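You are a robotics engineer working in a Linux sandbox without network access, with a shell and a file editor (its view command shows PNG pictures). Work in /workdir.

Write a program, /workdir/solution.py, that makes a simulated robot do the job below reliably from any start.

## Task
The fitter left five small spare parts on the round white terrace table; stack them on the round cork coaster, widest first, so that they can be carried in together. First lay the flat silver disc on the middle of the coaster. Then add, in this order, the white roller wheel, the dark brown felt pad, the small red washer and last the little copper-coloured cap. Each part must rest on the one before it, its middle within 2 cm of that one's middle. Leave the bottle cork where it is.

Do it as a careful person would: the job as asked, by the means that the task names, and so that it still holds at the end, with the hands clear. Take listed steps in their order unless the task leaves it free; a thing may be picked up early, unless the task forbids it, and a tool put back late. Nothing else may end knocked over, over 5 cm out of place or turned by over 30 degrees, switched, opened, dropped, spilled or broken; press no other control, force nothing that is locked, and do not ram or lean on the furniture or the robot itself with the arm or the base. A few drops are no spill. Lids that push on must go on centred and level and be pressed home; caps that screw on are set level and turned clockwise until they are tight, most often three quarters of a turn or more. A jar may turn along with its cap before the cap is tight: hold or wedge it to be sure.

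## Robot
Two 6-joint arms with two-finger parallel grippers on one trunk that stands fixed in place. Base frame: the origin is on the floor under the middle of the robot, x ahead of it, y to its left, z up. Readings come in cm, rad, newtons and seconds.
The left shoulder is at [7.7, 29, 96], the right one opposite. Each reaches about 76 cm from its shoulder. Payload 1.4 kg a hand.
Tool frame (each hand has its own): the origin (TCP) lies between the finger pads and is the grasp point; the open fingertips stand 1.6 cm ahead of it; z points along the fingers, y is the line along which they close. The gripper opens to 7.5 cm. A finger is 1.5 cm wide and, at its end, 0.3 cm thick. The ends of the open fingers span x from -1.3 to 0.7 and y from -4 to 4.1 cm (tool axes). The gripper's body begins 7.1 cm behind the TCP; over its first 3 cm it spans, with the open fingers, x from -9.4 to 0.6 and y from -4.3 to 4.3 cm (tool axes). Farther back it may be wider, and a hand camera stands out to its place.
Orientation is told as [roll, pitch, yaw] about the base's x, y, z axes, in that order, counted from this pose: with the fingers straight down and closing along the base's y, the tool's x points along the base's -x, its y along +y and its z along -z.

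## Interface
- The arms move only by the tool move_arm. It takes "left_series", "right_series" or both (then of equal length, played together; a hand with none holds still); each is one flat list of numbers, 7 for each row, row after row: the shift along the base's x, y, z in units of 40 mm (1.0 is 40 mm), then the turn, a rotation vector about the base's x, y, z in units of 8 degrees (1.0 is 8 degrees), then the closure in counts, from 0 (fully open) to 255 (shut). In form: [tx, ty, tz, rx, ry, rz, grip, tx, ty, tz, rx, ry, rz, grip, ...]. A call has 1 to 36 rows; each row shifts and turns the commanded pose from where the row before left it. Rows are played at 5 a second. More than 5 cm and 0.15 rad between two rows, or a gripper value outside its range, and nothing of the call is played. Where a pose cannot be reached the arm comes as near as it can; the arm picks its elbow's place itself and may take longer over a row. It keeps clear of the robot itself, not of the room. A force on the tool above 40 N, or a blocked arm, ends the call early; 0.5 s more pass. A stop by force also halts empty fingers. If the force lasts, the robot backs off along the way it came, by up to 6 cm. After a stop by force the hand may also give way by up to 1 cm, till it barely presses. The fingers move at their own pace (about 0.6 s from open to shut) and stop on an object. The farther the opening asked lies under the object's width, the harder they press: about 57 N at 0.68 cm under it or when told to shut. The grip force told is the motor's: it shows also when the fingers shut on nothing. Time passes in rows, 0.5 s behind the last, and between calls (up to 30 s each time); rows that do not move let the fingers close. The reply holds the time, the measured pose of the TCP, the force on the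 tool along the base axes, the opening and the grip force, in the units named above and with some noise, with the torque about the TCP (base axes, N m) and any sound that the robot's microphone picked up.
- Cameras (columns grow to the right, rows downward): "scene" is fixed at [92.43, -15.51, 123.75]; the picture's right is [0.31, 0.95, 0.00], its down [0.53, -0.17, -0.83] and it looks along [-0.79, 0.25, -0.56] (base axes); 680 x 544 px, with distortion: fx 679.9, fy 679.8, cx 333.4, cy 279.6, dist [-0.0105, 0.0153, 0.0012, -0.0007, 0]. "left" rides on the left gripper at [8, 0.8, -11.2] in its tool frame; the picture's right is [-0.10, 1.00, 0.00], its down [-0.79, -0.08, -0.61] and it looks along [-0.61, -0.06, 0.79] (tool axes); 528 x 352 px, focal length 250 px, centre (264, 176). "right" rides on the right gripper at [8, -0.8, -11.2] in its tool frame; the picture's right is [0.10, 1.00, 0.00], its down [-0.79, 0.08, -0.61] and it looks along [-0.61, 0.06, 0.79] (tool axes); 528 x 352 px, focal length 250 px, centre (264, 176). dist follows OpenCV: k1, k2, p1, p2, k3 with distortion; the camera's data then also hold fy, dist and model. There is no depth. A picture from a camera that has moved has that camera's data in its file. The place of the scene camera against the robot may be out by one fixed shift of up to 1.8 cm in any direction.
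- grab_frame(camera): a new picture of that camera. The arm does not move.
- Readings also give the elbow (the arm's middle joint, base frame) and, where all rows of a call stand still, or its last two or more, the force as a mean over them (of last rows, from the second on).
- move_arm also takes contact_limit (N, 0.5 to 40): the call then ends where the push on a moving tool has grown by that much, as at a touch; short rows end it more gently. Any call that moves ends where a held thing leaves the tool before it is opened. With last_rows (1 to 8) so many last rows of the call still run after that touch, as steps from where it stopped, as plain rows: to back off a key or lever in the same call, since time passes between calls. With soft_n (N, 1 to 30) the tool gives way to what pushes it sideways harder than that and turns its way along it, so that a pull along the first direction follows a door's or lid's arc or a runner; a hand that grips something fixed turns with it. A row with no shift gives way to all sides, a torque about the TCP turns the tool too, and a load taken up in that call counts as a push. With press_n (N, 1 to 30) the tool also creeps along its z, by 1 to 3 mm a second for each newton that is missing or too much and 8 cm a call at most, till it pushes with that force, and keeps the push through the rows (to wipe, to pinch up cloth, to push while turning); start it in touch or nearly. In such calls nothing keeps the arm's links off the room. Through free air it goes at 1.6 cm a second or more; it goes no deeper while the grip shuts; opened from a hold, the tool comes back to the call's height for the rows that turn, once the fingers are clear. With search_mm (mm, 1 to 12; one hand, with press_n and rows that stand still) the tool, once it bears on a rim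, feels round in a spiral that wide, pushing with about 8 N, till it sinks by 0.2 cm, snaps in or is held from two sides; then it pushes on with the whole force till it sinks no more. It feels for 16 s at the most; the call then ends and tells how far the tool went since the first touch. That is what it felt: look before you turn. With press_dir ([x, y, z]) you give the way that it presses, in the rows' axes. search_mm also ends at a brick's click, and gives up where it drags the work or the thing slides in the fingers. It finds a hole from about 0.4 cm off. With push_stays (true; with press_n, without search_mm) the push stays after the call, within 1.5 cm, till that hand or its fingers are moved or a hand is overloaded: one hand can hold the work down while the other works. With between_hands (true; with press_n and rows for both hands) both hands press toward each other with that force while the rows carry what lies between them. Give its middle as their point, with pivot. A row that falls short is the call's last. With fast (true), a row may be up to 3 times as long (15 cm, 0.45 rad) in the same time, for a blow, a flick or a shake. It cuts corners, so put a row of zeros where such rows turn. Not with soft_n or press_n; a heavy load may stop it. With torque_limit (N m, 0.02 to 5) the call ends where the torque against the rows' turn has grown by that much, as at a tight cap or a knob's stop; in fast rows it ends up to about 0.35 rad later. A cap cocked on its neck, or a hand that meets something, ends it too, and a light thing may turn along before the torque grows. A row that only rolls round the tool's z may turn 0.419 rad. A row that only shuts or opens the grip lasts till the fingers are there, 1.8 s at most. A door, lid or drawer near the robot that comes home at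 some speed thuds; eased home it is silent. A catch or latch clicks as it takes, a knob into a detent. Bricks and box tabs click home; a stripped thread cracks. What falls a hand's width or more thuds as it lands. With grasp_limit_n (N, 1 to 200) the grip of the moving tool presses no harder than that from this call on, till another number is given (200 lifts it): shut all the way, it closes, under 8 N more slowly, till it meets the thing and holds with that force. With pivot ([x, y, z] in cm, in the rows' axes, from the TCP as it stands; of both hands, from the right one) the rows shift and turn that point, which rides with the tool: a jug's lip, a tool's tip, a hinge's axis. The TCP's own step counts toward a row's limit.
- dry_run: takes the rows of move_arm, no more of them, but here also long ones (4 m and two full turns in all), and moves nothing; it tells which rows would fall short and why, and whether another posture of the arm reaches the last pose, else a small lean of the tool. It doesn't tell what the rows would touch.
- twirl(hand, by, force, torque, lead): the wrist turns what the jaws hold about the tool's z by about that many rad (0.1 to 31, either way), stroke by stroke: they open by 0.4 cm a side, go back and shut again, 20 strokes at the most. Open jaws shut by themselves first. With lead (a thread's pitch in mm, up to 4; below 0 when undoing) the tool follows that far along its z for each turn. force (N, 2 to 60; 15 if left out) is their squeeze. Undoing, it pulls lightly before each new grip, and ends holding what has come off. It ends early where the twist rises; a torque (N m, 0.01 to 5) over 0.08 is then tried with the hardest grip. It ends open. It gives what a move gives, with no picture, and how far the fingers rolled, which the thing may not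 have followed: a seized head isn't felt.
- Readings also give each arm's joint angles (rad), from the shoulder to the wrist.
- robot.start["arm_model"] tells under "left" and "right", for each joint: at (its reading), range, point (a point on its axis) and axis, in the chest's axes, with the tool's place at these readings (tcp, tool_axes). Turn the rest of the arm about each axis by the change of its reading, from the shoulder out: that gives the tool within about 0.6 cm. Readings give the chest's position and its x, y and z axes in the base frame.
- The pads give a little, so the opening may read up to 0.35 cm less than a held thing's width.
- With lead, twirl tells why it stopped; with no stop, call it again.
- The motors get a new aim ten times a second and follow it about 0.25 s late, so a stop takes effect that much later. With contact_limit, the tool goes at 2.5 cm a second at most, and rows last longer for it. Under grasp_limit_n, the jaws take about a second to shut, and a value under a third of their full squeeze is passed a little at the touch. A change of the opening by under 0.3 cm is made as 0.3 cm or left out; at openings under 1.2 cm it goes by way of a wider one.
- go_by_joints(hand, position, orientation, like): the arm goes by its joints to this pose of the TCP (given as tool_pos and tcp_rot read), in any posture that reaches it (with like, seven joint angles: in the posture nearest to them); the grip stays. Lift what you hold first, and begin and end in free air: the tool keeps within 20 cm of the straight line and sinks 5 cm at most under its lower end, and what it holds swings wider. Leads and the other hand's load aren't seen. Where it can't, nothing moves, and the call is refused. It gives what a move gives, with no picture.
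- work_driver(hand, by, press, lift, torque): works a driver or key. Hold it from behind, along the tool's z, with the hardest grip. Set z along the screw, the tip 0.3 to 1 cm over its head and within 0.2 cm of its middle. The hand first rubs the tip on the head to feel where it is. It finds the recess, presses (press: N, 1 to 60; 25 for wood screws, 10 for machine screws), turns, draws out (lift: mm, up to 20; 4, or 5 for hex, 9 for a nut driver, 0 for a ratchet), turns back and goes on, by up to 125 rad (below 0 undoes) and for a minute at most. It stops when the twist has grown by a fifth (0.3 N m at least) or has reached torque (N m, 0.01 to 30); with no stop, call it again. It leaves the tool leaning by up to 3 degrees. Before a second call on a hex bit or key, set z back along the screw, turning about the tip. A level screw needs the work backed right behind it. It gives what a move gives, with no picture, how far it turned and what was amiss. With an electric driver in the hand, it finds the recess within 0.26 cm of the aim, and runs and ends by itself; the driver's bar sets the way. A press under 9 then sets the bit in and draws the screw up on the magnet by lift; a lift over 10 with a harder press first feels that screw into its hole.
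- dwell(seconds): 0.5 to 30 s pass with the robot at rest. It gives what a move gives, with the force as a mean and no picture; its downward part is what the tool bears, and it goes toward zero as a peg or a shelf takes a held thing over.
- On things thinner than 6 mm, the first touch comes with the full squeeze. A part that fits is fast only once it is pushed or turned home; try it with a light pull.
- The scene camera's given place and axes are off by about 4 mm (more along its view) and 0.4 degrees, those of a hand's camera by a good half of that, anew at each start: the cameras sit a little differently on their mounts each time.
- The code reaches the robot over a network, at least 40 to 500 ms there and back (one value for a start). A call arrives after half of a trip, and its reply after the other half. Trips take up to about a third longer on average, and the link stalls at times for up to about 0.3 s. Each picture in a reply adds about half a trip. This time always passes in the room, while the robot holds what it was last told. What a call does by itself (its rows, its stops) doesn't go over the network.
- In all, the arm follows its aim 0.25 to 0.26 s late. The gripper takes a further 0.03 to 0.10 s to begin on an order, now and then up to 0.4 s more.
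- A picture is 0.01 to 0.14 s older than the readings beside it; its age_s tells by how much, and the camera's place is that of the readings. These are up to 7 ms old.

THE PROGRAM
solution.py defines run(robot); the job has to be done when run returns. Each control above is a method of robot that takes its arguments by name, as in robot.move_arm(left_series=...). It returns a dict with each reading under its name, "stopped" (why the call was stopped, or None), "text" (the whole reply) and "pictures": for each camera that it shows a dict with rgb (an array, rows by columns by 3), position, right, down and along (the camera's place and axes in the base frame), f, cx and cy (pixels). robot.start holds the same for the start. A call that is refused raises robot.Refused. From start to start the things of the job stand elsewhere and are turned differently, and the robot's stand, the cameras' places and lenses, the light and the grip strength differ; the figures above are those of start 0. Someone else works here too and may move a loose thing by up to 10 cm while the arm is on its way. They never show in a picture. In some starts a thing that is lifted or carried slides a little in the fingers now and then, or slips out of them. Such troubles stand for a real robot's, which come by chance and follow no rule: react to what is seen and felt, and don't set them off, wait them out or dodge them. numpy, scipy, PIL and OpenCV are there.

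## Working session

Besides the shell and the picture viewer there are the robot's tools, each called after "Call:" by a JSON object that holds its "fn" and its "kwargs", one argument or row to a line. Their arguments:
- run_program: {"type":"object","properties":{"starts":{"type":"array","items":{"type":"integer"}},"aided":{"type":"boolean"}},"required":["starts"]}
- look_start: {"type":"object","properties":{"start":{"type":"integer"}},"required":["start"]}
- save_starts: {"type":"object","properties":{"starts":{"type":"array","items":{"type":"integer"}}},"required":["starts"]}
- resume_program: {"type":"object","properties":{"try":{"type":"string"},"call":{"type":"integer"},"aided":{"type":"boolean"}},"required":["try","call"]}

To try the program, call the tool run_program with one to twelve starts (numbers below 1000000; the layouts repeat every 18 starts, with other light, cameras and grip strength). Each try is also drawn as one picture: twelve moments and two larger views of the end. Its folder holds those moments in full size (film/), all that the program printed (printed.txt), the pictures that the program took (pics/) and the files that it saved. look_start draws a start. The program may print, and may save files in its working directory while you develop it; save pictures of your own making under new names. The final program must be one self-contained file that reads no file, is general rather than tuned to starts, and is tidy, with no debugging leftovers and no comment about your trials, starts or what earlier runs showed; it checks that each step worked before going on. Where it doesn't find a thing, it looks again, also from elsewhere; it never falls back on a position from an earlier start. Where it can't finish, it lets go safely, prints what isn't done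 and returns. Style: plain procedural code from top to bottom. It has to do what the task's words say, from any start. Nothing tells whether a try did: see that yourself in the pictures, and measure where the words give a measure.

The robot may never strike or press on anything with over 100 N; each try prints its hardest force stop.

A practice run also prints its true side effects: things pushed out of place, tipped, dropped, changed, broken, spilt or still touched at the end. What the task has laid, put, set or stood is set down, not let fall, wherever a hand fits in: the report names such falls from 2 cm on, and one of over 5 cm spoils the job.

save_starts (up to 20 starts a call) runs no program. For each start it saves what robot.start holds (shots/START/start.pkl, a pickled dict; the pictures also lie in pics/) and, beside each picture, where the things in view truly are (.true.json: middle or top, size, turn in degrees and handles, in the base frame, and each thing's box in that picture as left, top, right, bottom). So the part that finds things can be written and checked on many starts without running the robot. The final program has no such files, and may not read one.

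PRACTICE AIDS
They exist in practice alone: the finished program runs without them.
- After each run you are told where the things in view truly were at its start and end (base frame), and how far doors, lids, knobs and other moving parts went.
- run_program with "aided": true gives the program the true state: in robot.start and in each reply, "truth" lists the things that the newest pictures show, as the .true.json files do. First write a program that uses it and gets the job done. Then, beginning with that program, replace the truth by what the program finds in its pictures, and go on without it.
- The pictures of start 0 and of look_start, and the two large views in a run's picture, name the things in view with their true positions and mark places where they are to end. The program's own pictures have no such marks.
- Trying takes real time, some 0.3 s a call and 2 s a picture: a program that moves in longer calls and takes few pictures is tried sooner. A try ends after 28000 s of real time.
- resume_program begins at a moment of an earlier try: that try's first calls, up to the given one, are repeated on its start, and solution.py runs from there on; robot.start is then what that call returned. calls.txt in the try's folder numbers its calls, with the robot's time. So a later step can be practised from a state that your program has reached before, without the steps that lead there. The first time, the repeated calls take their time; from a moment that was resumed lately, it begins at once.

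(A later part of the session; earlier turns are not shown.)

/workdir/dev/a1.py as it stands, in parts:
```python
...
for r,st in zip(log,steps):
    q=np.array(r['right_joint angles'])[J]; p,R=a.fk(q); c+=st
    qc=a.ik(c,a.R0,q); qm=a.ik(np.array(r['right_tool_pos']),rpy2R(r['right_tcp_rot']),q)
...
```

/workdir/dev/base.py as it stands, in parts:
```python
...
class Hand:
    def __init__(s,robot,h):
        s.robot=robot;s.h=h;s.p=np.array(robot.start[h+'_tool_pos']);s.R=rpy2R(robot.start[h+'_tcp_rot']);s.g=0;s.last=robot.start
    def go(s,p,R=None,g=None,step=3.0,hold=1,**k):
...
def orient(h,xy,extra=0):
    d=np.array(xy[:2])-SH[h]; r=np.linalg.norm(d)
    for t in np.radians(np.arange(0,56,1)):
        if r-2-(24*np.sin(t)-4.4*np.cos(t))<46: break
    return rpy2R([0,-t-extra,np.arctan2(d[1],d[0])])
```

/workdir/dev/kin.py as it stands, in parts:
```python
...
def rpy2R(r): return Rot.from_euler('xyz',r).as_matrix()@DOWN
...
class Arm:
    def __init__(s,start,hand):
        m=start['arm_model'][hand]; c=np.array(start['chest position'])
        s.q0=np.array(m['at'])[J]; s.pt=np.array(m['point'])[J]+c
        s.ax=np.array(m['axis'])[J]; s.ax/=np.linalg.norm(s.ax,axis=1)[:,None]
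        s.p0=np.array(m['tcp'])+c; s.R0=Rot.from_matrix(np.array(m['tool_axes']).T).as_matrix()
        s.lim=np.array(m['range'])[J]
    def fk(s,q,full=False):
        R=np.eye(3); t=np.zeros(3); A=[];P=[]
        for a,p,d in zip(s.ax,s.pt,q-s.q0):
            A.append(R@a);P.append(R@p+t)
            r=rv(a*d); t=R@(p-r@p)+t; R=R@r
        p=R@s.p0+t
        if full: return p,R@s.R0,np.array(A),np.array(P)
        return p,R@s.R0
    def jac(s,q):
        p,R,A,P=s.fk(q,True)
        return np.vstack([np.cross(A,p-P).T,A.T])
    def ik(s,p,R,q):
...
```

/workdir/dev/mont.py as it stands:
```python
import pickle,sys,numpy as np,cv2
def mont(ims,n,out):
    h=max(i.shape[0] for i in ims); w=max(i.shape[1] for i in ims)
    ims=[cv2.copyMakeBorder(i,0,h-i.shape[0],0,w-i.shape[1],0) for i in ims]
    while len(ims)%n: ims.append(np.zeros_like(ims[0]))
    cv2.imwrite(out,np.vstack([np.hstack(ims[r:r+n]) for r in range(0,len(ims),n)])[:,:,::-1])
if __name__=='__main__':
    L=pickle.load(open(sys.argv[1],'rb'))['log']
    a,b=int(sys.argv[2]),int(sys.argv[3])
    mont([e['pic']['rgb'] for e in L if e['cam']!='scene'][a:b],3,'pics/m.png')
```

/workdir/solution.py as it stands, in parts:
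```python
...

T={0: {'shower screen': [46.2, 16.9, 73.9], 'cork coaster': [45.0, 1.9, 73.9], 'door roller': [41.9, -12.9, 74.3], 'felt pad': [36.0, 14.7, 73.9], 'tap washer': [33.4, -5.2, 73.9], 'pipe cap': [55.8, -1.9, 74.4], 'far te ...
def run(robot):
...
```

View /workdir/pics/m.png

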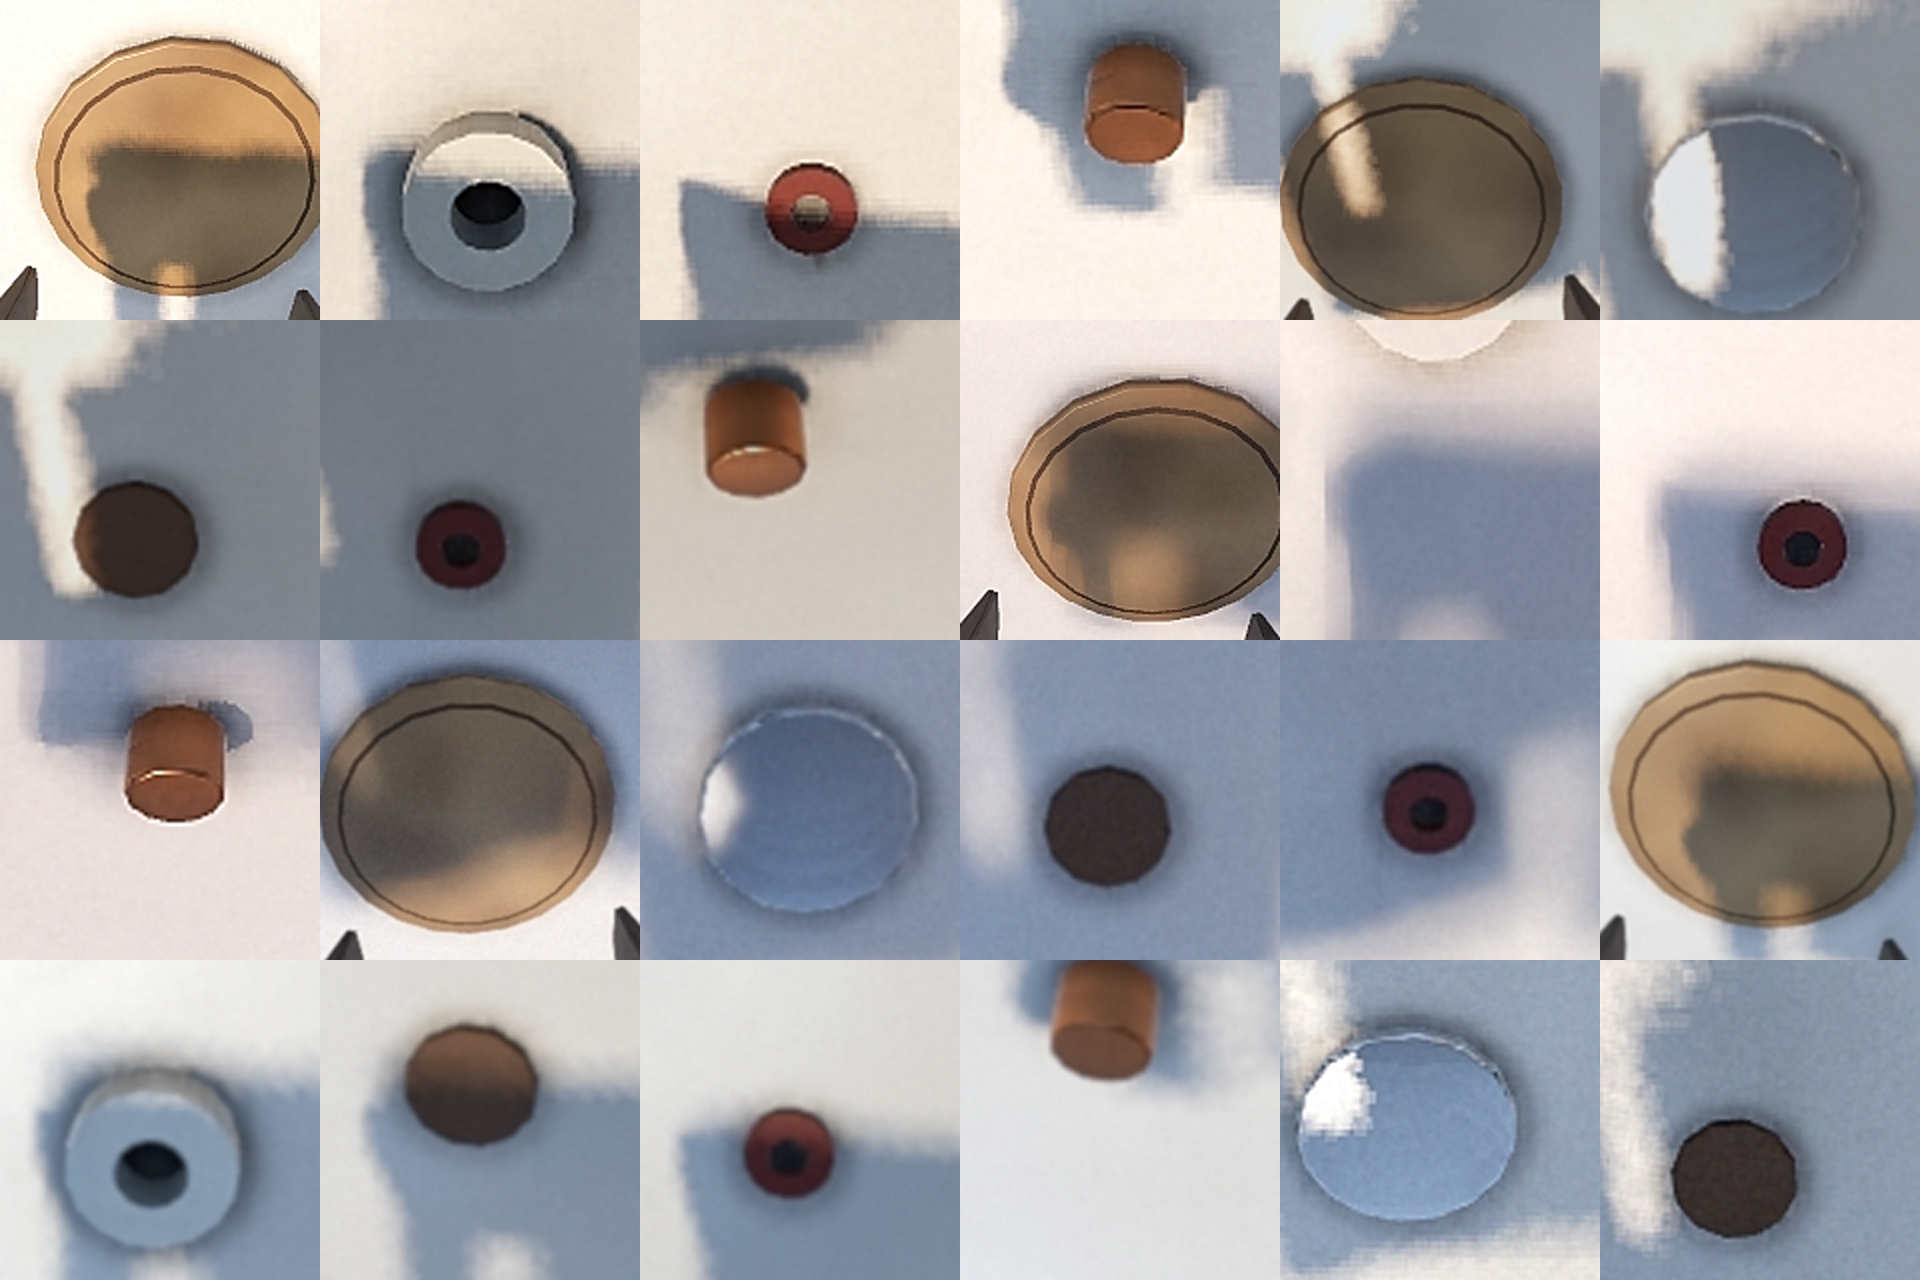

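```bash
cd /workdir; cat > dev/vis.py <<'EOF'
import numpy as np, cv2
from scipy.spatial.transform import Rotation as Rot
from scipy.optimize import least_squares
def rv(v): return Rot.from_rotvec(v).as_matrix()
def lg(R): return Rot.from_matrix(R).as_rotvec()
NAMES={'shower screen':'disc','cork coaster':'coaster','door roller':'roller','felt pad':'pad','tap washer':'washer','pipe cap':'cap','far terrace table':'table','cork':'cork'}
SH={'coaster':(4.76,.4,0),'disc':(2.38,.4,0),'roller':(1.78,1.2,.77),'pad':(1.38,.4,0),'washer':(.99,.4,.4),'cap':(.94,1.4,0),'cork':(1.14,4,0),'table':(41.95,0,0)}
def view(p):
    rgb=p['rgb']; K=np.array([[p['f'],0,p['cx']],[0,p.get('fy',p['f']),p['cy']],[0,0,1]])
    if 'dist' in p: rgb=cv2.undistort(rgb,K,np.array(p['dist'],float))
    M=Rot.from_matrix(np.array([p['right'],p['down'],p['along']])).as_matrix()
    L=cv2.GaussianBlur(np.log(rgb.astype(np.float32)+25),(0,0),0.7)
    gx=cv2.Scharr(L,-1,1,0,scale=1/32); gy=cv2.Scharr(L,-1,0,1,scale=1/32)
    g=np.dstack([(gx*gx-gy*gy).mean(2),2*(gx*gy).mean(2)]); v=g/(np.hypot(g[...,:1],g[...,1:])+0.012**2)
    return dict(rgb=rgb,K=K,M=M,C=np.array(p['position'],float),gx=gx,gy=gy,v=v,ok=np.ones(rgb.shape[:2],np.uint8))
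def proj(V,P,M=None,C=None):
    M=V['M'] if M is None else M; C=V['C'] if C is None else C
    c=(P-C)@M.T; z=np.maximum(c[...,2:],1e-3)
    return c[...,:2]/z*np.diag(V['K'])[:2]+V['K'][:2,2]-0.5
def samp(im,uv):
    s=uv.shape[:-1]; u=np.clip(uv,-1e4,1e4).astype(np.float32).reshape(-1,2); n=len(u); w=1024
    u=np.vstack([u,np.zeros((-n%w,2),np.float32)]).reshape(-1,w,2)
    return cv2.remap(im,u,None,cv2.INTER_LINEAR).reshape((-1,)+im.shape[2:])[:n].reshape(s+im.shape[2:])
def outline(name,base,C,shape=None):
    r,h,hole=shape or SH[name]; d=C-base; a0=np.arctan2(d[1],d[0]); half=np.arccos(min(1,r/np.hypot(*d[:2])))
    P=[];T=[];K=[]
    def arc(rad,z,a,k):
        P.append(np.c_[rad*np.cos(a),rad*np.sin(a),np.full(len(a),z)]);T.append(np.c_[-np.sin(a),np.cos(a),0*a]);K.extend([k]*len(a))
    n={'table':360,'coaster':72}.get(name,40)
    a=(np.arange(n)+.5)/n*2*np.pi-np.pi
    if name=='table':
        arc(r,0,a[np.abs(a)>=0]+a0,0)
    else:
        arc(r,h,a[np.abs(a)>half]+a0,0); arc(r,0,a[np.abs(a)<=half]+a0,1)
        if h>1: arc(r,h,a[np.abs(a)<=half][::2]+a0,2)
        if hole: arc(hole,h,a[::2],3)
        if h>1 and half>0:
            for s in(-1,1):
                z=np.arange(.25,h,.25); P.append(np.c_[0*z+r*np.cos(a0+s*half),0*z+r*np.sin(a0+s*half),z]);T.append(np.tile([0,0,1.],(len(z),1)));K.extend([4]*len(z))
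    return np.vstack(P),np.vstack(T),np.array(K)
def pn(V,P,T,M=None,C=None):
    uv=proj(V,P,M,C); t=proj(V,P+.01*T,M,C)-uv; t/=np.linalg.norm(t,axis=-1,keepdims=True)+1e-12
    return uv,np.stack([t[...,1],-t[...,0]],-1)
def score(V,uv,n):
    v=samp(V['v'],uv); return v[...,0]*(n[...,0]**2-n[...,1]**2)+v[...,1]*2*n[...,0]*n[...,1]
def edges(V,uv,n,w):
    s=np.arange(-w-.25,w+.3,.25); p=uv[:,None]+s[None,:,None]*n[:,None]
    g=np.linalg.norm(samp(V['gx'],p)*n[:,None,:1]+samp(V['gy'],p)*n[:,None,1:],axis=-1)
    g=cv2.GaussianBlur(g,(7,1),1.2)
    i=g.argmax(1); ok=(i>0)&(i<len(s)-1); i=np.clip(i,1,len(s)-2); k=np.arange(len(i))
    a,b,c=g[k,i-1],g[k,i],g[k,i+1]; o=s[i]+.25*np.clip(.5*(a-c)/(a-2*b+c-1e-9),-1,1)
    e=uv+o[:,None]*n
    return e,ok&(b>.012)&(score(V,e,n)>.2)&(samp(V['ok'],e)>0),b
def gripmask(V):
    g=V['rgb'].max(2); m=(g<125).astype(np.uint8); m[:125]=0
    m=cv2.morphologyEx(m,cv2.MORPH_CLOSE,np.ones((5,5),np.uint8))
    poly=np.zeros_like(m)
    for pts in ([(198,125),(212,135),(212,250),(325,250),(322,135),(336,125),(400,195),(480,255),(480,352),(55,352),(55,255),(130,195)],):
        cv2.fillPoly(poly,[np.array(pts)],1)
    ok=1-poly; ok[:3]=0;ok[-3:]=0;ok[:,:3]=0;ok[:,-3:]=0
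    V['ok']=ok; V['v']*=ok[...,None]
def draw(V,W,M=None,C=None,k=2):
    im=cv2.resize(V['rgb'],None,fx=k,fy=k,interpolation=cv2.INTER_CUBIC); C=V['C'] if C is None else C
    for n,b in W.items():
        P,T,_=outline(n,b,C)
        for u in proj(V,P+b,M,C):
            if abs(u).max()<2000: cv2.circle(im,(int((u[0]+.5)*k),int((u[1]+.5)*k)),1 if k>1 else 0,(0,255,0),-1)
    return im
EOF
cat > dev/a3.py <<'EOF'
import pickle,sys; sys.path.insert(0,'dev')
from vis import *
import kin
from mont import mont
np.set_printoptions(precision=2,suppress=True,linewidth=200)
TR=pickle.load(open('dev/truth.pkl','rb'))
def world(i):
    t=TR[i]; W={NAMES[n]:np.array([c[0],c[1],73.7]) for n,c in t.items()}
    # similarity from layout 14 for missing ones
    A=np.array([TR[14][n][:2] for n in t if n!='far terrace table']);B=np.array([t[n][:2] for n in t if n!='far terrace table'])
    a=A-A.mean(0);b=B-B.mean(0);th=np.arctan2((a[:,0]*b[:,1]-a[:,1]*b[:,0]).sum(),(a*b).sum());R=rv([0,0,th])[:2,:2]
    for n,c in TR[14].items():
        if NAMES[n] not in W: W[NAMES[n]]=np.r_[R@(c[:2]-A.mean(0))+B.mean(0),73.7]
    return W
def pose(V,tcp,x):
    R=rv(x[3:]); return V['M']@R.T, tcp+x[:3]+R@(V['C']-tcp)
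def fit(V,W,tcp,x0,wide):
    O=[outline(n,b,V['C']) for n,b in W.items()]
    P=np.vstack([o[0]+b for o,b in zip(O,W.values())]);T=np.vstack([o[1] for o in O]); who=np.concatenate([[n]*len(o[0]) for o,n in zip(O,W)])
    front=(P-V['C'])@V['M'][2]>3; P,T,who=P[front],T[front],who[front]
    rng=np.random.default_rng(0); v0=V['v']; best=[]
    uv,n=pn(V,P,T,*pose(V,tcp,x0))
    for rep in range(3 if wide else 1):
        x=x0.copy(); Cv=np.diag(np.r_[[.6]*3,[.05]*3]**2)*(1 if wide else .1)
        for it,bl in enumerate([6,6,5,4,4,3,3,2,2,1.5,1,1] if wide else [4,3,3,2,2,1.5,1,1]):
            V['v']=cv2.GaussianBlur(v0,(0,0),bl)
            X=rng.multivariate_normal(x,Cv,600 if it<2 else 200); X[0]=x
            U=np.array([proj(V,P,*pose(V,tcp,y)) for y in X]); s=(score(V,U,n)*np.where(who=='table',.5,1)).sum(1)
            E=X[np.argsort(-s)[:20]]; Cv=.6*np.cov((E).T)+.4*Cv*.7; x=E[:10].mean(0)
        best.append((s.max(),x))
    V['v']=v0; x=max(best,key=lambda b:b[0])[1]
    for w in [4,3,2,2]:
        uv,n=pn(V,P,T,*pose(V,tcp,x)); e,ok,b=edges(V,uv,n,w)
        f=lambda y:np.r_[((proj(V,P[ok],*pose(V,tcp,y))-e[ok])*n[ok]).sum(1),(y-x0)/np.r_[[2]*3,[.1]*3]]
        r=least_squares(f,x,loss='cauchy',f_scale=.6); x=r.x
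    cov=np.linalg.inv(r.jac.T@r.jac)
    return x,np.median(np.abs(r.fun)),ok.sum(),np.sqrt(np.diag(cov))
if __name__=='__main__':
  for run in sys.argv[1:]:
    D=pickle.load(open(f'runs/{run}/log.pkl','rb')); W=world(D['layout']); ims=[]; last={}; out=[]
    if run=='003_start10': W['roller']=np.array([39.2,-16,73.7])
    for e in D['log']:
        if e['cam']=='scene': continue
        h=e['h']; V=view(e['pic']); gripmask(V); tcp=np.array(e['read'][h+'_tool_pos'])
        x,res,n,sd=fit(V,W,tcp,last.get(h,np.zeros(6)),True); last[h]=x
        R=kin.rpy2R(e['read'][h+'_tcp_rot'])
        yaw=rv([0,0,np.arctan2(-R[0,1],R[1,1])])
        print(h,'%14s'%e['tag'][0],e['tag'][1],'dp',yaw.T@x[:3],'drot',np.degrees(yaw.T@x[3:]),'res %.2f'%res,n,sd[:3],np.degrees(sd[3:]),np.array(e['read'][h+'_joint angles'])[kin.J])
        ims.append(draw(V,W,*pose(V,tcp,x),k=1)); out.append(x)
    mont(ims,5,f'pics/{run}.png'); pickle.dump(out,open(f'runs/{run}/fit.pkl','wb'))
EOF
time python3 dev/a3.py 003_start0 003_start10 003_start15
```

```text
right   cork coaster 92 dp [ 0.22 -0.3  -0.06] drot [-0.58  0.28 -0.76] res 0.25 348 [0.03 0.03 0.04] [0.07 0.06 0.09] [0.68 0.91 0.71 1.23 1.57 0.  ]
right   cork coaster 84 dp [ 0.19 -0.41 -0.07] drot [-0.59  0.34 -0.75] res 0.29 278 [0.02 0.02 0.03] [0.09 0.07 0.08] [0.68 0.91 1.01 0.92 1.57 0.  ]
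right   cork coaster 78.5 dp [ 0.1  -0.41 -0.08] drot [-0.62  0.38 -0.73] res 0.33 239 [0.02 0.02 0.02] [0.09 0.07 0.08] [0.68 0.98 1.11 0.76 1.57 0.  ]
right    door roller 92 dp [ 0.35 -0.18 -0.05] drot [-0.53  0.06 -0.34] res 0.22 340 [0.04 0.02 0.05] [0.07 0.11 0.07] [0.45 0.7  1.13 1.31 1.57 0.  ]
right    door roller 84 dp [ 0.3  -0.21 -0.  ] drot [-0.52 -0.07 -0.27] res 0.26 285 [0.02 0.02 0.04] [0.05 0.08 0.07] [0.45 0.73 1.35 1.04 1.57 0.  ]
right    door roller 78.5 dp [ 0.29 -0.27 -0.04] drot [-0.55 -0.08 -0.22] res 0.16 187 [0.01 0.02 0.02] [0.05 0.05 0.07] [0.45 0.81 1.44 0.87 1.57 0.  ]
right     tap washer 92 dp [ 0.26 -0.24 -0.15] drot [-0.77  0.01 -0.47] res 0.16 287 [0.02 0.04 0.04] [0.12 0.06 0.08] [0.73 0.57 1.35 1.24 1.57 0.  ]
right     tap washer 84 dp [ 0.21 -0.19 -0.11] drot [-0.82  0.11 -0.31] res 0.17 231 [0.02 0.02 0.03] [0.09 0.05 0.09] [0.73 0.63 1.54 0.97 1.57 0.  ]
right     tap washer 78.5 dp [ 0.18 -0.29 -0.15] drot [-0.8   0.04 -0.28] res 0.15 156 [0.02 0.01 0.03] [0.08 0.07 0.09] [0.74 0.72 1.62 0.79 1.57 0.  ]
right       pipe cap 92 dp [ 0.07 -0.11  0.06] drot [-0.27  0.33 -0.64] res 0.14 203 [0.15 0.06 0.06] [0.07 0.12 0.38] [ 0.52  0.9   0.82  0.85  1.57 -0.01]
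right       pipe cap 84 dp [ 0.28 -0.17 -0.03] drot [-0.32  0.27 -0.17] res 0.20 187 [0.04 0.03 0.05] [0.07 0.07 0.13] [ 0.52  0.93  1.07  0.56  1.57 -0.  ]
right       pipe cap 78.5 dp [-0.22 -0.29  0.27] drot [-0.33  0.68 -0.86] res 0.40 140 [0.04 0.04 0.05] [0.08 0.08 0.21] [0.52 1.   1.16 0.4  1.57 0.  ]
left   cork coaster 92 dp [-0.03  0.24 -0.04] drot [0.5  0.26 0.6 ] res 0.27 327 [0.03 0.03 0.04] [0.08 0.07 0.08] [0.62 0.91 0.72 1.31 1.57 0.  ]
left   cork coaster 84 dp [-0.13  0.37 -0.09] drot [0.53 0.29 0.53] res 0.41 334 [0.03 0.02 0.02] [0.07 0.11 0.06] [0.62 0.91 1.06 0.98 1.57 0.  ]
left   cork coaster 78.5 dp [-0.17  0.45 -0.06] drot [0.63 0.09 0.65] res 0.41 306 [0.02 0.02 0.02] [0.07 0.11 0.06] [0.62 0.95 1.17 0.81 1.57 0.  ]
left  shower screen 92 dp [-0.06  0.08  0.01] drot [ 0.37 -0.13  0.5 ] res 0.33 360 [0.06 0.03 0.03] [0.05 0.11 0.1 ] [0.31 0.83 0.9  1.42 1.57 0.  ]
left  shower screen 84 dp [-0.08  0.3   0.15] drot [0.29 0.14 0.48] res 0.35 209 [0.04 0.03 0.04] [0.05 0.11 0.12] [0.32 0.84 1.16 1.12 1.57 0.  ]
left  shower screen 78.5 dp [-0.17  0.12  0.05] drot [0.3  0.01 0.68] res 0.36 118 [0.03 0.04 0.04] [0.07 0.1  0.14] [0.32 0.92 1.26 0.95 1.57 0.  ]
left       felt pad 92 dp [-0.04  0.32  0.06] drot [0.45 0.05 0.5 ] res 0.37 257 [0.06 0.04 0.09] [0.11 0.18 0.11] [ 0.46  0.45  1.54  1.16  1.57 -0.  ]
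left       felt pad 84 dp [-0.12  0.41  0.07] drot [0.45 0.01 0.51] res 0.35 154 [0.04 0.03 0.07] [0.08 0.11 0.13] [ 0.47  0.52  1.72  0.89  1.57 -0.  ]
left       felt pad 78.5 dp [-0.15  0.42  0.07] drot [ 0.43 -0.07  0.56] res 0.34 145 [0.03 0.03 0.05] [0.06 0.07 0.11] [0.47 0.62 1.81 0.7  1.57 0.  ]
left     tap washer 92 dp [-0.08  0.27 -0.14] drot [0.71 0.34 0.65] res 0.28 305 [0.03 0.06 0.03] [0.15 0.06 0.11] [0.91 0.9  0.75 1.43 1.57 0.01]
left     tap washer 84 dp [-0.19  0.32 -0.21] drot [0.78 0.42 0.48] res 0.40 290 [0.02 0.03 0.02] [0.14 0.07 0.1 ] [0.91 0.9  1.09 1.1  1.57 0.01]
left     tap washer 78.5 dp [-0.2   0.48 -0.2 ] drot [0.79 0.36 0.55] res 0.47 262 [0.02 0.02 0.02] [0.13 0.08 0.09] [0.91 0.96 1.18 0.94 1.57 0.01]
left       pipe cap 92 dp [ 0.13  0.17 -0.17] drot [0.38 0.62 0.45] res 0.16 107 [1.74 2.02 0.22] [0.94 0.82 5.73] [ 0.57  0.87  0.9   0.71  1.57 -0.01]
left       pipe cap 84 dp [-0.15  0.21 -0.09] drot [0.38 0.62 0.91] res 0.11 130 [0.09 0.07 0.11] [0.14 0.13 5.87] [ 0.57  0.93  1.1   0.44  1.57 -0.01]
left       pipe cap 78.5 dp [-0.52  0.27 -0.03] drot [ 0.3   0.72 16.46] res 0.21 130 [0.12 0.05 0.09] [0.13 0.13 5.14] [ 0.56  1.02  1.16  0.29  1.57 -0.01]
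right   cork coaster 92 dp [-0.26 -0.76 -0.1 ] drot [-0.25  2.36 -3.71] res 0.23 350 [0.03 0.03 0.04] [0.07 0.06 0.09] [0.65 0.88 0.79 1.09 1.57 0.01]
right   cork coaster 84 dp [-0.32 -0.78 -0.1 ] drot [-0.27  2.36 -3.67] res 0.27 337 [0.02 0.02 0.03] [0.06 0.05 0.08] [0.65 0.89 1.08 0.79 1.57 0.01]
right   cork coaster 78.5 dp [-0.42 -0.81 -0.06] drot [-0.31  2.51 -3.76] res 0.36 229 [0.02 0.02 0.03] [0.1  0.07 0.09] [0.65 0.96 1.18 0.62 1.57 0.01]
right    door roller 92 dp [ 0.01 -0.41  0.2 ] drot [-1.51  1.87 -3.17] res 0.25 264 [0.06 0.03 0.05] [0.06 0.13 0.09] [0.42 0.81 0.97 1.38 1.57 0.  ]
right    door roller 84 dp [-0.09 -0.44  0.24] drot [-1.45  1.89 -3.26] res 0.35 217 [0.05 0.04 0.07] [0.07 0.15 0.12] [0.42 0.82 1.2  1.1  1.57 0.  ]
right    door roller 78.5 dp [-0.06 -0.31  0.17] drot [-1.53  1.78 -3.  ] res 0.27 173 [0.01 0.02 0.03] [0.08 0.07 0.08] [0.42 0.89 1.3  0.93 1.57 0.  ]
right     tap washer 92 dp [-0.11 -0.81  0.2 ] drot [-1.64  1.87 -3.48] res 0.29 278 [0.03 0.05 0.06] [0.14 0.09 0.1 ] [0.69 0.65 1.22 1.27 1.57 0.  ]
right     tap washer 84 dp [-0.25 -0.86  0.13] drot [-1.52  1.68 -3.37] res 0.29 225 [0.02 0.03 0.04] [0.11 0.06 0.1 ] [0.69 0.69 1.44 1.   1.57 0.  ]
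right     tap washer 78.5 dp [-0.25 -0.87  0.11] drot [-1.62  1.77 -3.22] res 0.24 168 [0.02 0.01 0.02] [0.07 0.09 0.1 ] [0.69 0.78 1.52 0.83 1.57 0.  ]
right       pipe cap 92 dp [-0.59 -0.16 -0.4 ] drot [ 0.99  2.36 -4.21] res 0.16 192 [1.32 0.46 0.11] [0.09 0.45 4.47] [ 0.49  0.88  0.89  0.7   1.58 -0.  ]
right       pipe cap 84 dp [-0.18 -0.36 -0.42] drot [ 1.01  2.45 -2.98] res 0.17 203 [0.05 0.04 0.06] [0.07 0.09 0.15] [ 0.49  0.92  1.12  0.42  1.58 -0.  ]
right       pipe cap 78.5 dp [-0.55 -0.32 -0.27] drot [ 1.01  2.65 -3.63] res 0.30 167 [0.04 0.04 0.05] [0.06 0.07 0.17] [ 0.49  1.    1.19  0.27  1.58 -0.  ]
left   cork coaster 92 dp [0.4  0.1  0.12] drot [ 1.66 -0.14 -1.09] res 0.38 341 [0.03 0.03 0.04] [0.07 0.06 0.08] [0.6  0.91 0.71 1.23 1.57 0.01]
left   cork coaster 84 dp [0.32 0.1  0.1 ] drot [ 1.72  0.01 -1.05] res 0.45 287 [0.02 0.02 0.02] [0.07 0.07 0.06] [0.6  0.92 1.04 0.91 1.57 0.01]
left   cork coaster 78.5 dp [0.26 0.19 0.14] drot [ 1.74 -0.11 -1.07] res 0.58 275 [0.02 0.02 0.02] [0.07 0.09 0.06] [0.6  0.96 1.15 0.74 1.57 0.01]
left  shower screen 92 dp [ 0.52 -0.11  0.23] drot [ 1.08 -0.14 -1.78] res 0.30 284 [0.05 0.04 0.03] [0.05 0.11 0.09] [0.31 0.91 0.72 1.45 1.57 0.01]
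left  shower screen 84 dp [ 0.34 -0.16  0.14] drot [ 1.07 -0.22 -1.5 ] res 0.42 203 [0.03 0.03 0.04] [0.05 0.11 0.12] [0.31 0.91 1.04 1.13 1.57 0.01]
left  shower screen 78.5 dp [ 0.21 -0.25  0.07] drot [ 1.07 -0.39 -1.05] res 0.36 139 [0.03 0.04 0.04] [0.05 0.09 0.14] [0.31 0.97 1.15 0.96 1.57 0.01]
left       felt pad 92 dp [0.42 0.08 0.15] drot [ 1.17 -0.11 -1.31] res 0.52 304 [0.05 0.04 0.09] [0.12 0.19 0.1 ] [0.45 0.54 1.39 1.22 1.57 0.  ]
left       felt pad 84 dp [0.26 0.13 0.11] drot [ 1.19 -0.45 -1.27] res 0.38 206 [0.04 0.03 0.07] [0.08 0.11 0.1 ] [0.45 0.59 1.59 0.94 1.57 0.  ]
left       felt pad 78.5 dp [0.26 0.11 0.13] drot [ 1.21 -0.45 -1.28] res 0.43 190 [0.02 0.03 0.05] [0.06 0.08 0.09] [0.45 0.69 1.67 0.76 1.57 0.01]
left     tap washer 92 dp [ 0.44 -0.02  0.07] drot [ 1.89  0.15 -1.26] res 0.27 314 [0.03 0.04 0.03] [0.11 0.06 0.1 ] [0.87 0.9  0.73 1.37 1.57 0.01]
left     tap washer 84 dp [ 0.34  0.01 -0.02] drot [ 2.    0.24 -1.35] res 0.38 287 [0.02 0.03 0.02] [0.13 0.06 0.1 ] [0.87 0.91 1.05 1.06 1.57 0.01]
left     tap washer 78.5 dp [0.29 0.06 0.02] drot [ 1.98  0.1  -1.41] res 0.41 249 [0.02 0.02 0.02] [0.12 0.05 0.1 ] [0.87 0.95 1.16 0.89 1.57 0.01]
right   cork coaster 92 dp [0.32 0.35 0.04] drot [-3.46 -0.58  1.16] res 0.33 291 [0.04 0.03 0.07] [0.08 0.08 0.11] [0.48 0.92 0.7  1.21 1.57 0.01]
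right   cork coaster 84 dp [0.27 0.36 0.09] drot [-3.52 -0.37  1.12] res 0.44 254 [0.03 0.02 0.05] [0.09 0.1  0.11] [0.49 0.91 1.06 0.88 1.57 0.01]
right   cork coaster 78.5 dp [0.25 0.31 0.13] drot [-3.53 -0.31  1.1 ] res 0.47 193 [0.02 0.02 0.04] [0.09 0.1  0.12] [0.49 0.97 1.15 0.72 1.57 0.01]
right    door roller 92 dp [ 0.12  0.28 -0.01] drot [-2.9  -0.7   2.22] res 0.31 259 [0.04 0.03 0.03] [0.05 0.14 0.09] [0.2  0.91 0.75 1.45 1.57 0.  ]
right    door roller 84 dp [0.13 0.26 0.01] drot [-2.96 -0.76  2.03] res 0.37 185 [0.03 0.02 0.04] [0.05 0.13 0.1 ] [0.2  0.9  1.05 1.14 1.57 0.  ]
right    door roller 78.5 dp [ 0.17  0.34 -0.07] drot [-2.96 -0.86  2.28] res 0.44 151 [0.02 0.02 0.03] [0.07 0.1  0.1 ] [0.2  0.96 1.17 0.96 1.57 0.  ]
right       felt pad 92 dp [ 0.49  0.53 -0.02] drot [-3.68 -0.45  1.42] res 0.30 320 [0.03 0.04 0.03] [0.08 0.06 0.09] [0.8  0.94 0.67 1.3  1.56 0.01]
right       felt pad 84 dp [ 0.47  0.48 -0.16] drot [-3.67 -0.56  1.56] res 0.35 223 [0.03 0.03 0.03] [0.1  0.05 0.11] [0.8  0.93 1.01 0.98 1.57 0.01]
right       felt pad 78.5 dp [ 0.56  0.48 -0.13] drot [-3.6  -0.72  1.21] res 0.48 138 [0.05 0.04 0.03] [0.24 0.05 0.11] [0.8  0.96 1.14 0.79 1.57 0.01]
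right     tap washer 92 dp [0.43 0.37 0.11] drot [-3.16 -0.38  2.17] res 0.56 358 [0.04 0.04 0.08] [0.13 0.17 0.11] [0.42 0.6  1.3  1.25 1.57 0.  ]
right     tap washer 84 dp [0.29 0.37 0.05] drot [-3.14 -0.77  2.26] res 0.55 301 [0.03 0.02 0.05] [0.08 0.11 0.1 ] [0.42 0.65 1.51 0.97 1.57 0.  ]
right     tap washer 78.5 dp [ 0.35  0.28 -0.07] drot [-3.14 -0.94  2.33] res 0.42 195 [0.02 0.02 0.04] [0.06 0.09 0.11] [0.43 0.73 1.6  0.8  1.57 0.  ]
right       pipe cap 92 dp [-2.18  2.17  0.25] drot [-3.84 -1.03 -8.81] res 0.19 204 [1.15 0.53 0.12] [0.14 0.34 4.41] [0.37 0.9  0.86 0.7  1.57 0.  ]
right       pipe cap 84 dp [-2.77  2.27  0.46] drot [ -3.71  -0.59 -11.  ] res 0.29 181 [0.14 0.13 0.12] [0.09 0.13 0.27] [0.37 0.94 1.09 0.43 1.57 0.  ]
right       pipe cap 78.5 dp [-0.9   0.8   0.91] drot [-3.8   0.46 -2.72] res 0.26 164 [0.09 0.03 0.07] [0.12 0.1  0.24] [0.37 1.02 1.15 0.28 1.57 0.  ]
left  shower screen 92 dp [-0.01  0.5  -0.21] drot [ 1.57  1.37 -5.74] res 0.31 354 [0.06 0.03 0.05] [0.07 0.11 0.11] [0.45 0.91 0.72 1.28 1.57 0.01]
left  shower screen 84 dp [-0.05  0.42 -0.36] drot [ 1.42  1.33 -5.74] res 0.37 252 [0.03 0.03 0.04] [0.07 0.1  0.08] [0.45 0.92 1.05 0.96 1.57 0.01]
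left  shower screen 78.5 dp [-0.06  0.4  -0.22] drot [ 1.62  1.43 -5.73] res 0.35 197 [0.02 0.03 0.04] [0.06 0.09 0.08] [0.45 0.94 1.17 0.79 1.57 0.01]
left       felt pad 92 dp [ 0.13  0.55 -0.02] drot [ 0.23  1.39 -5.89] res 0.28 269 [0.04 0.05 0.06] [0.15 0.08 0.09] [0.63 0.85 0.89 1.42 1.57 0.  ]
left       felt pad 84 dp [-0.03  0.47 -0.08] drot [ 0.21  1.31 -5.96] res 0.27 159 [0.03 0.03 0.08] [0.15 0.09 0.14] [0.63 0.85 1.16 1.12 1.57 0.  ]
left       felt pad 78.5 dp [-0.01  0.57  0.12] drot [-0.02  2.44 -6.15] res 0.27 105 [0.05 0.03 0.1 ] [0.2  0.49 0.14] [0.63 0.92 1.26 0.95 1.57 0.01]
real	1m0.172s
user	0m52.672s
sys	0m2.872s
```

```bash
cd /workdir; (cat dev/base.py; sed -n '/^class Arm/,$p' dev/kin.py; cat <<'EOF'
def run(robot):
    log=[]; H={h:Hand(robot,h) for h in SH}; fr=[]
    def pic(h,tag,cam=None):
        r=robot.grab_frame(camera=cam or h)
        log.append(dict(h=h,tag=tag,read={k:v for k,v in H[h].last.items() if k!='pictures'},cam=cam or h,pic=r['pictures'][cam or h]))
    def park(h):
        p=np.array([25,40 if h=='left' else -40,102.]); H[h].go(p,orient(h,p))
    park('left')
    h='right'; A=Arm(robot.start,h); hd=H[h]
    p=np.array([44,-8,83.]); hd.go(p,orient(h,p))
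    q=A.ik(hd.p,hd.R,A.q0)
    t0=time.time()
    def jm(dq,n,tag):
        nonlocal q
        q=q+dq; p,R=A.fk(q)
        r=hd.go(p,R,step=np.linalg.norm(p-hd.p)/n+1e-9,hold=1)
        qm=A.ik(np.array(r[h+'_tool_pos']),rpy2R(r[h+'_tcp_rot']),q)
        fr.append((tag,q.copy(),qm,np.array(r[h+'_joint angles'])[J],r[h+'_ft_force'],r[h+'_tool_pos']))
    s=np.array([1,1,1,1,1,1])*1e-3
    for sg in (1,-1):
        for i in range(20): jm(sg*s*np.array([1.5,2.5,2.5,2,2,2]),1,'small')
    for sg in (1,-1):
        for i in range(7): jm(sg*s*10,3,'10 slow')
    for sg in (1,-1):
        for i in range(7): jm(sg*s*10,1,'10 fast')
    for i in range(6): jm((-1)**i*s*45,6,'45 slow')
    print(time.time()-t0,len(fr))
    p=np.array([38,-8,90.]); hd.go(p,orient(h,p))
    for g in (0,64,128,192,255):
        hd.go(p,g=g,hold=4); pic(h,('grip',g))
    hd.go([38,-12,88],rpy2R([0,0,0]),g=0)
    H['left'].go([38,12,98],rpy2R([0,0,-1.2]))
    H['left'].go([38,-1,91],rpy2R([-0.7,0,0])@np.diag([1,1,1])@rv([0,0,1.57])) if False else None
    pic('left',('side',0))
    pickle.dump(dict(start=robot.start,log=log,fr=fr),open('log.pkl','wb'))
EOF
) > solution.py
```

```text
(no output)
```

Call:
{"fn": "run_program", "kwargs": {
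  "starts": [0,7]
}}

```text
start 0: the program ran to its end; ended at 126 s after 90 calls; force stops 0; side effects: none; picture: runs/004_start0/film.png
truly, at the start (base frame, cm): shower screen middle [46.2, 16.9, 73.9], turned 175.0 degrees; cork coaster middle [45.0, 1.9, 73.9], turned 175.0 degrees; door roller middle [41.9, -12.9, 74.3], turned 175.0 degrees; felt pad middle [36.0, 14.7, 73.9], turned 175.0 degrees; tap washer middle [33.4, -5.2, 73.9], turned 175.0 degrees; pipe cap middle [55.8, -1.9, 74.4], turned 175.0 degrees; far terrace table middle [58.0, 0.9, 36.6], turned 175.0 degrees; cork middle [61.0, 12.7, 75.7], turned 175.0 degrees
truly, at the end (base frame, cm): shower screen middle [46.2, 16.9, 73.9], turned 175.0 degrees; cork coaster middle [45.0, 1.9, 73.9], turned 175.0 degrees; door roller middle [41.9, -12.9, 74.3], turned 175.0 degrees; felt pad middle [36.0, 14.7, 73.9], turned 175.0 degrees; tap washer middle [33.4, -5.2, 73.9], turned 175.0 degrees; pipe cap middle [55.8, -1.9, 74.4], turned 175.0 degrees; cork middle [61.0, 12.7, 75.7], turned 175.0 degrees; far terrace table middle [58.0, 0.9, 36.6], turned 175.0 degrees
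289.99853110313416 74

start 7: the program ran to its end; ended at 115 s after 90 calls; force stops 0; side effects: none; picture: runs/004_start7/film.png
truly, at the start (base frame, cm): shower screen middle [44.9, 10.4, 73.9], turned -177.0 degrees; cork coaster middle [45.7, -4.6, 73.9], turned -177.0 degrees; door roller middle [44.4, -19.7, 74.3], turned -177.0 degrees; felt pad middle [35.0, 6.8, 73.9], turned -177.0 degrees; tap washer middle [35.1, -13.2, 73.9], turned -177.0 degrees; pipe cap middle [56.8, -7.0, 74.4], turned -177.0 degrees; cork middle [60.0, 8.1, 75.7], turned -177.0 degrees; far terrace table middle [58.6, -3.9, 36.6], turned -177.0 degrees
truly, at the end (base frame, cm): shower screen middle [44.9, 10.4, 73.9], turned -177.0 degrees; cork coaster middle [45.7, -4.6, 73.9], turned -177.0 degrees; door roller middle [44.4, -19.7, 74.3], turned -177.0 degrees; felt pad middle [35.0, 6.8, 73.9], turned -177.0 degrees; tap washer middle [35.1, -13.2, 73.9], turned -177.0 degrees; pipe cap middle [56.8, -7.0, 74.4], turned -177.0 degrees; far terrace table middle [58.6, -3.9, 36.6], turned -177.0 degrees; cork middle [60.0, 8.1, 75.7], turned -177.0 degrees
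288.5024800300598 74
```

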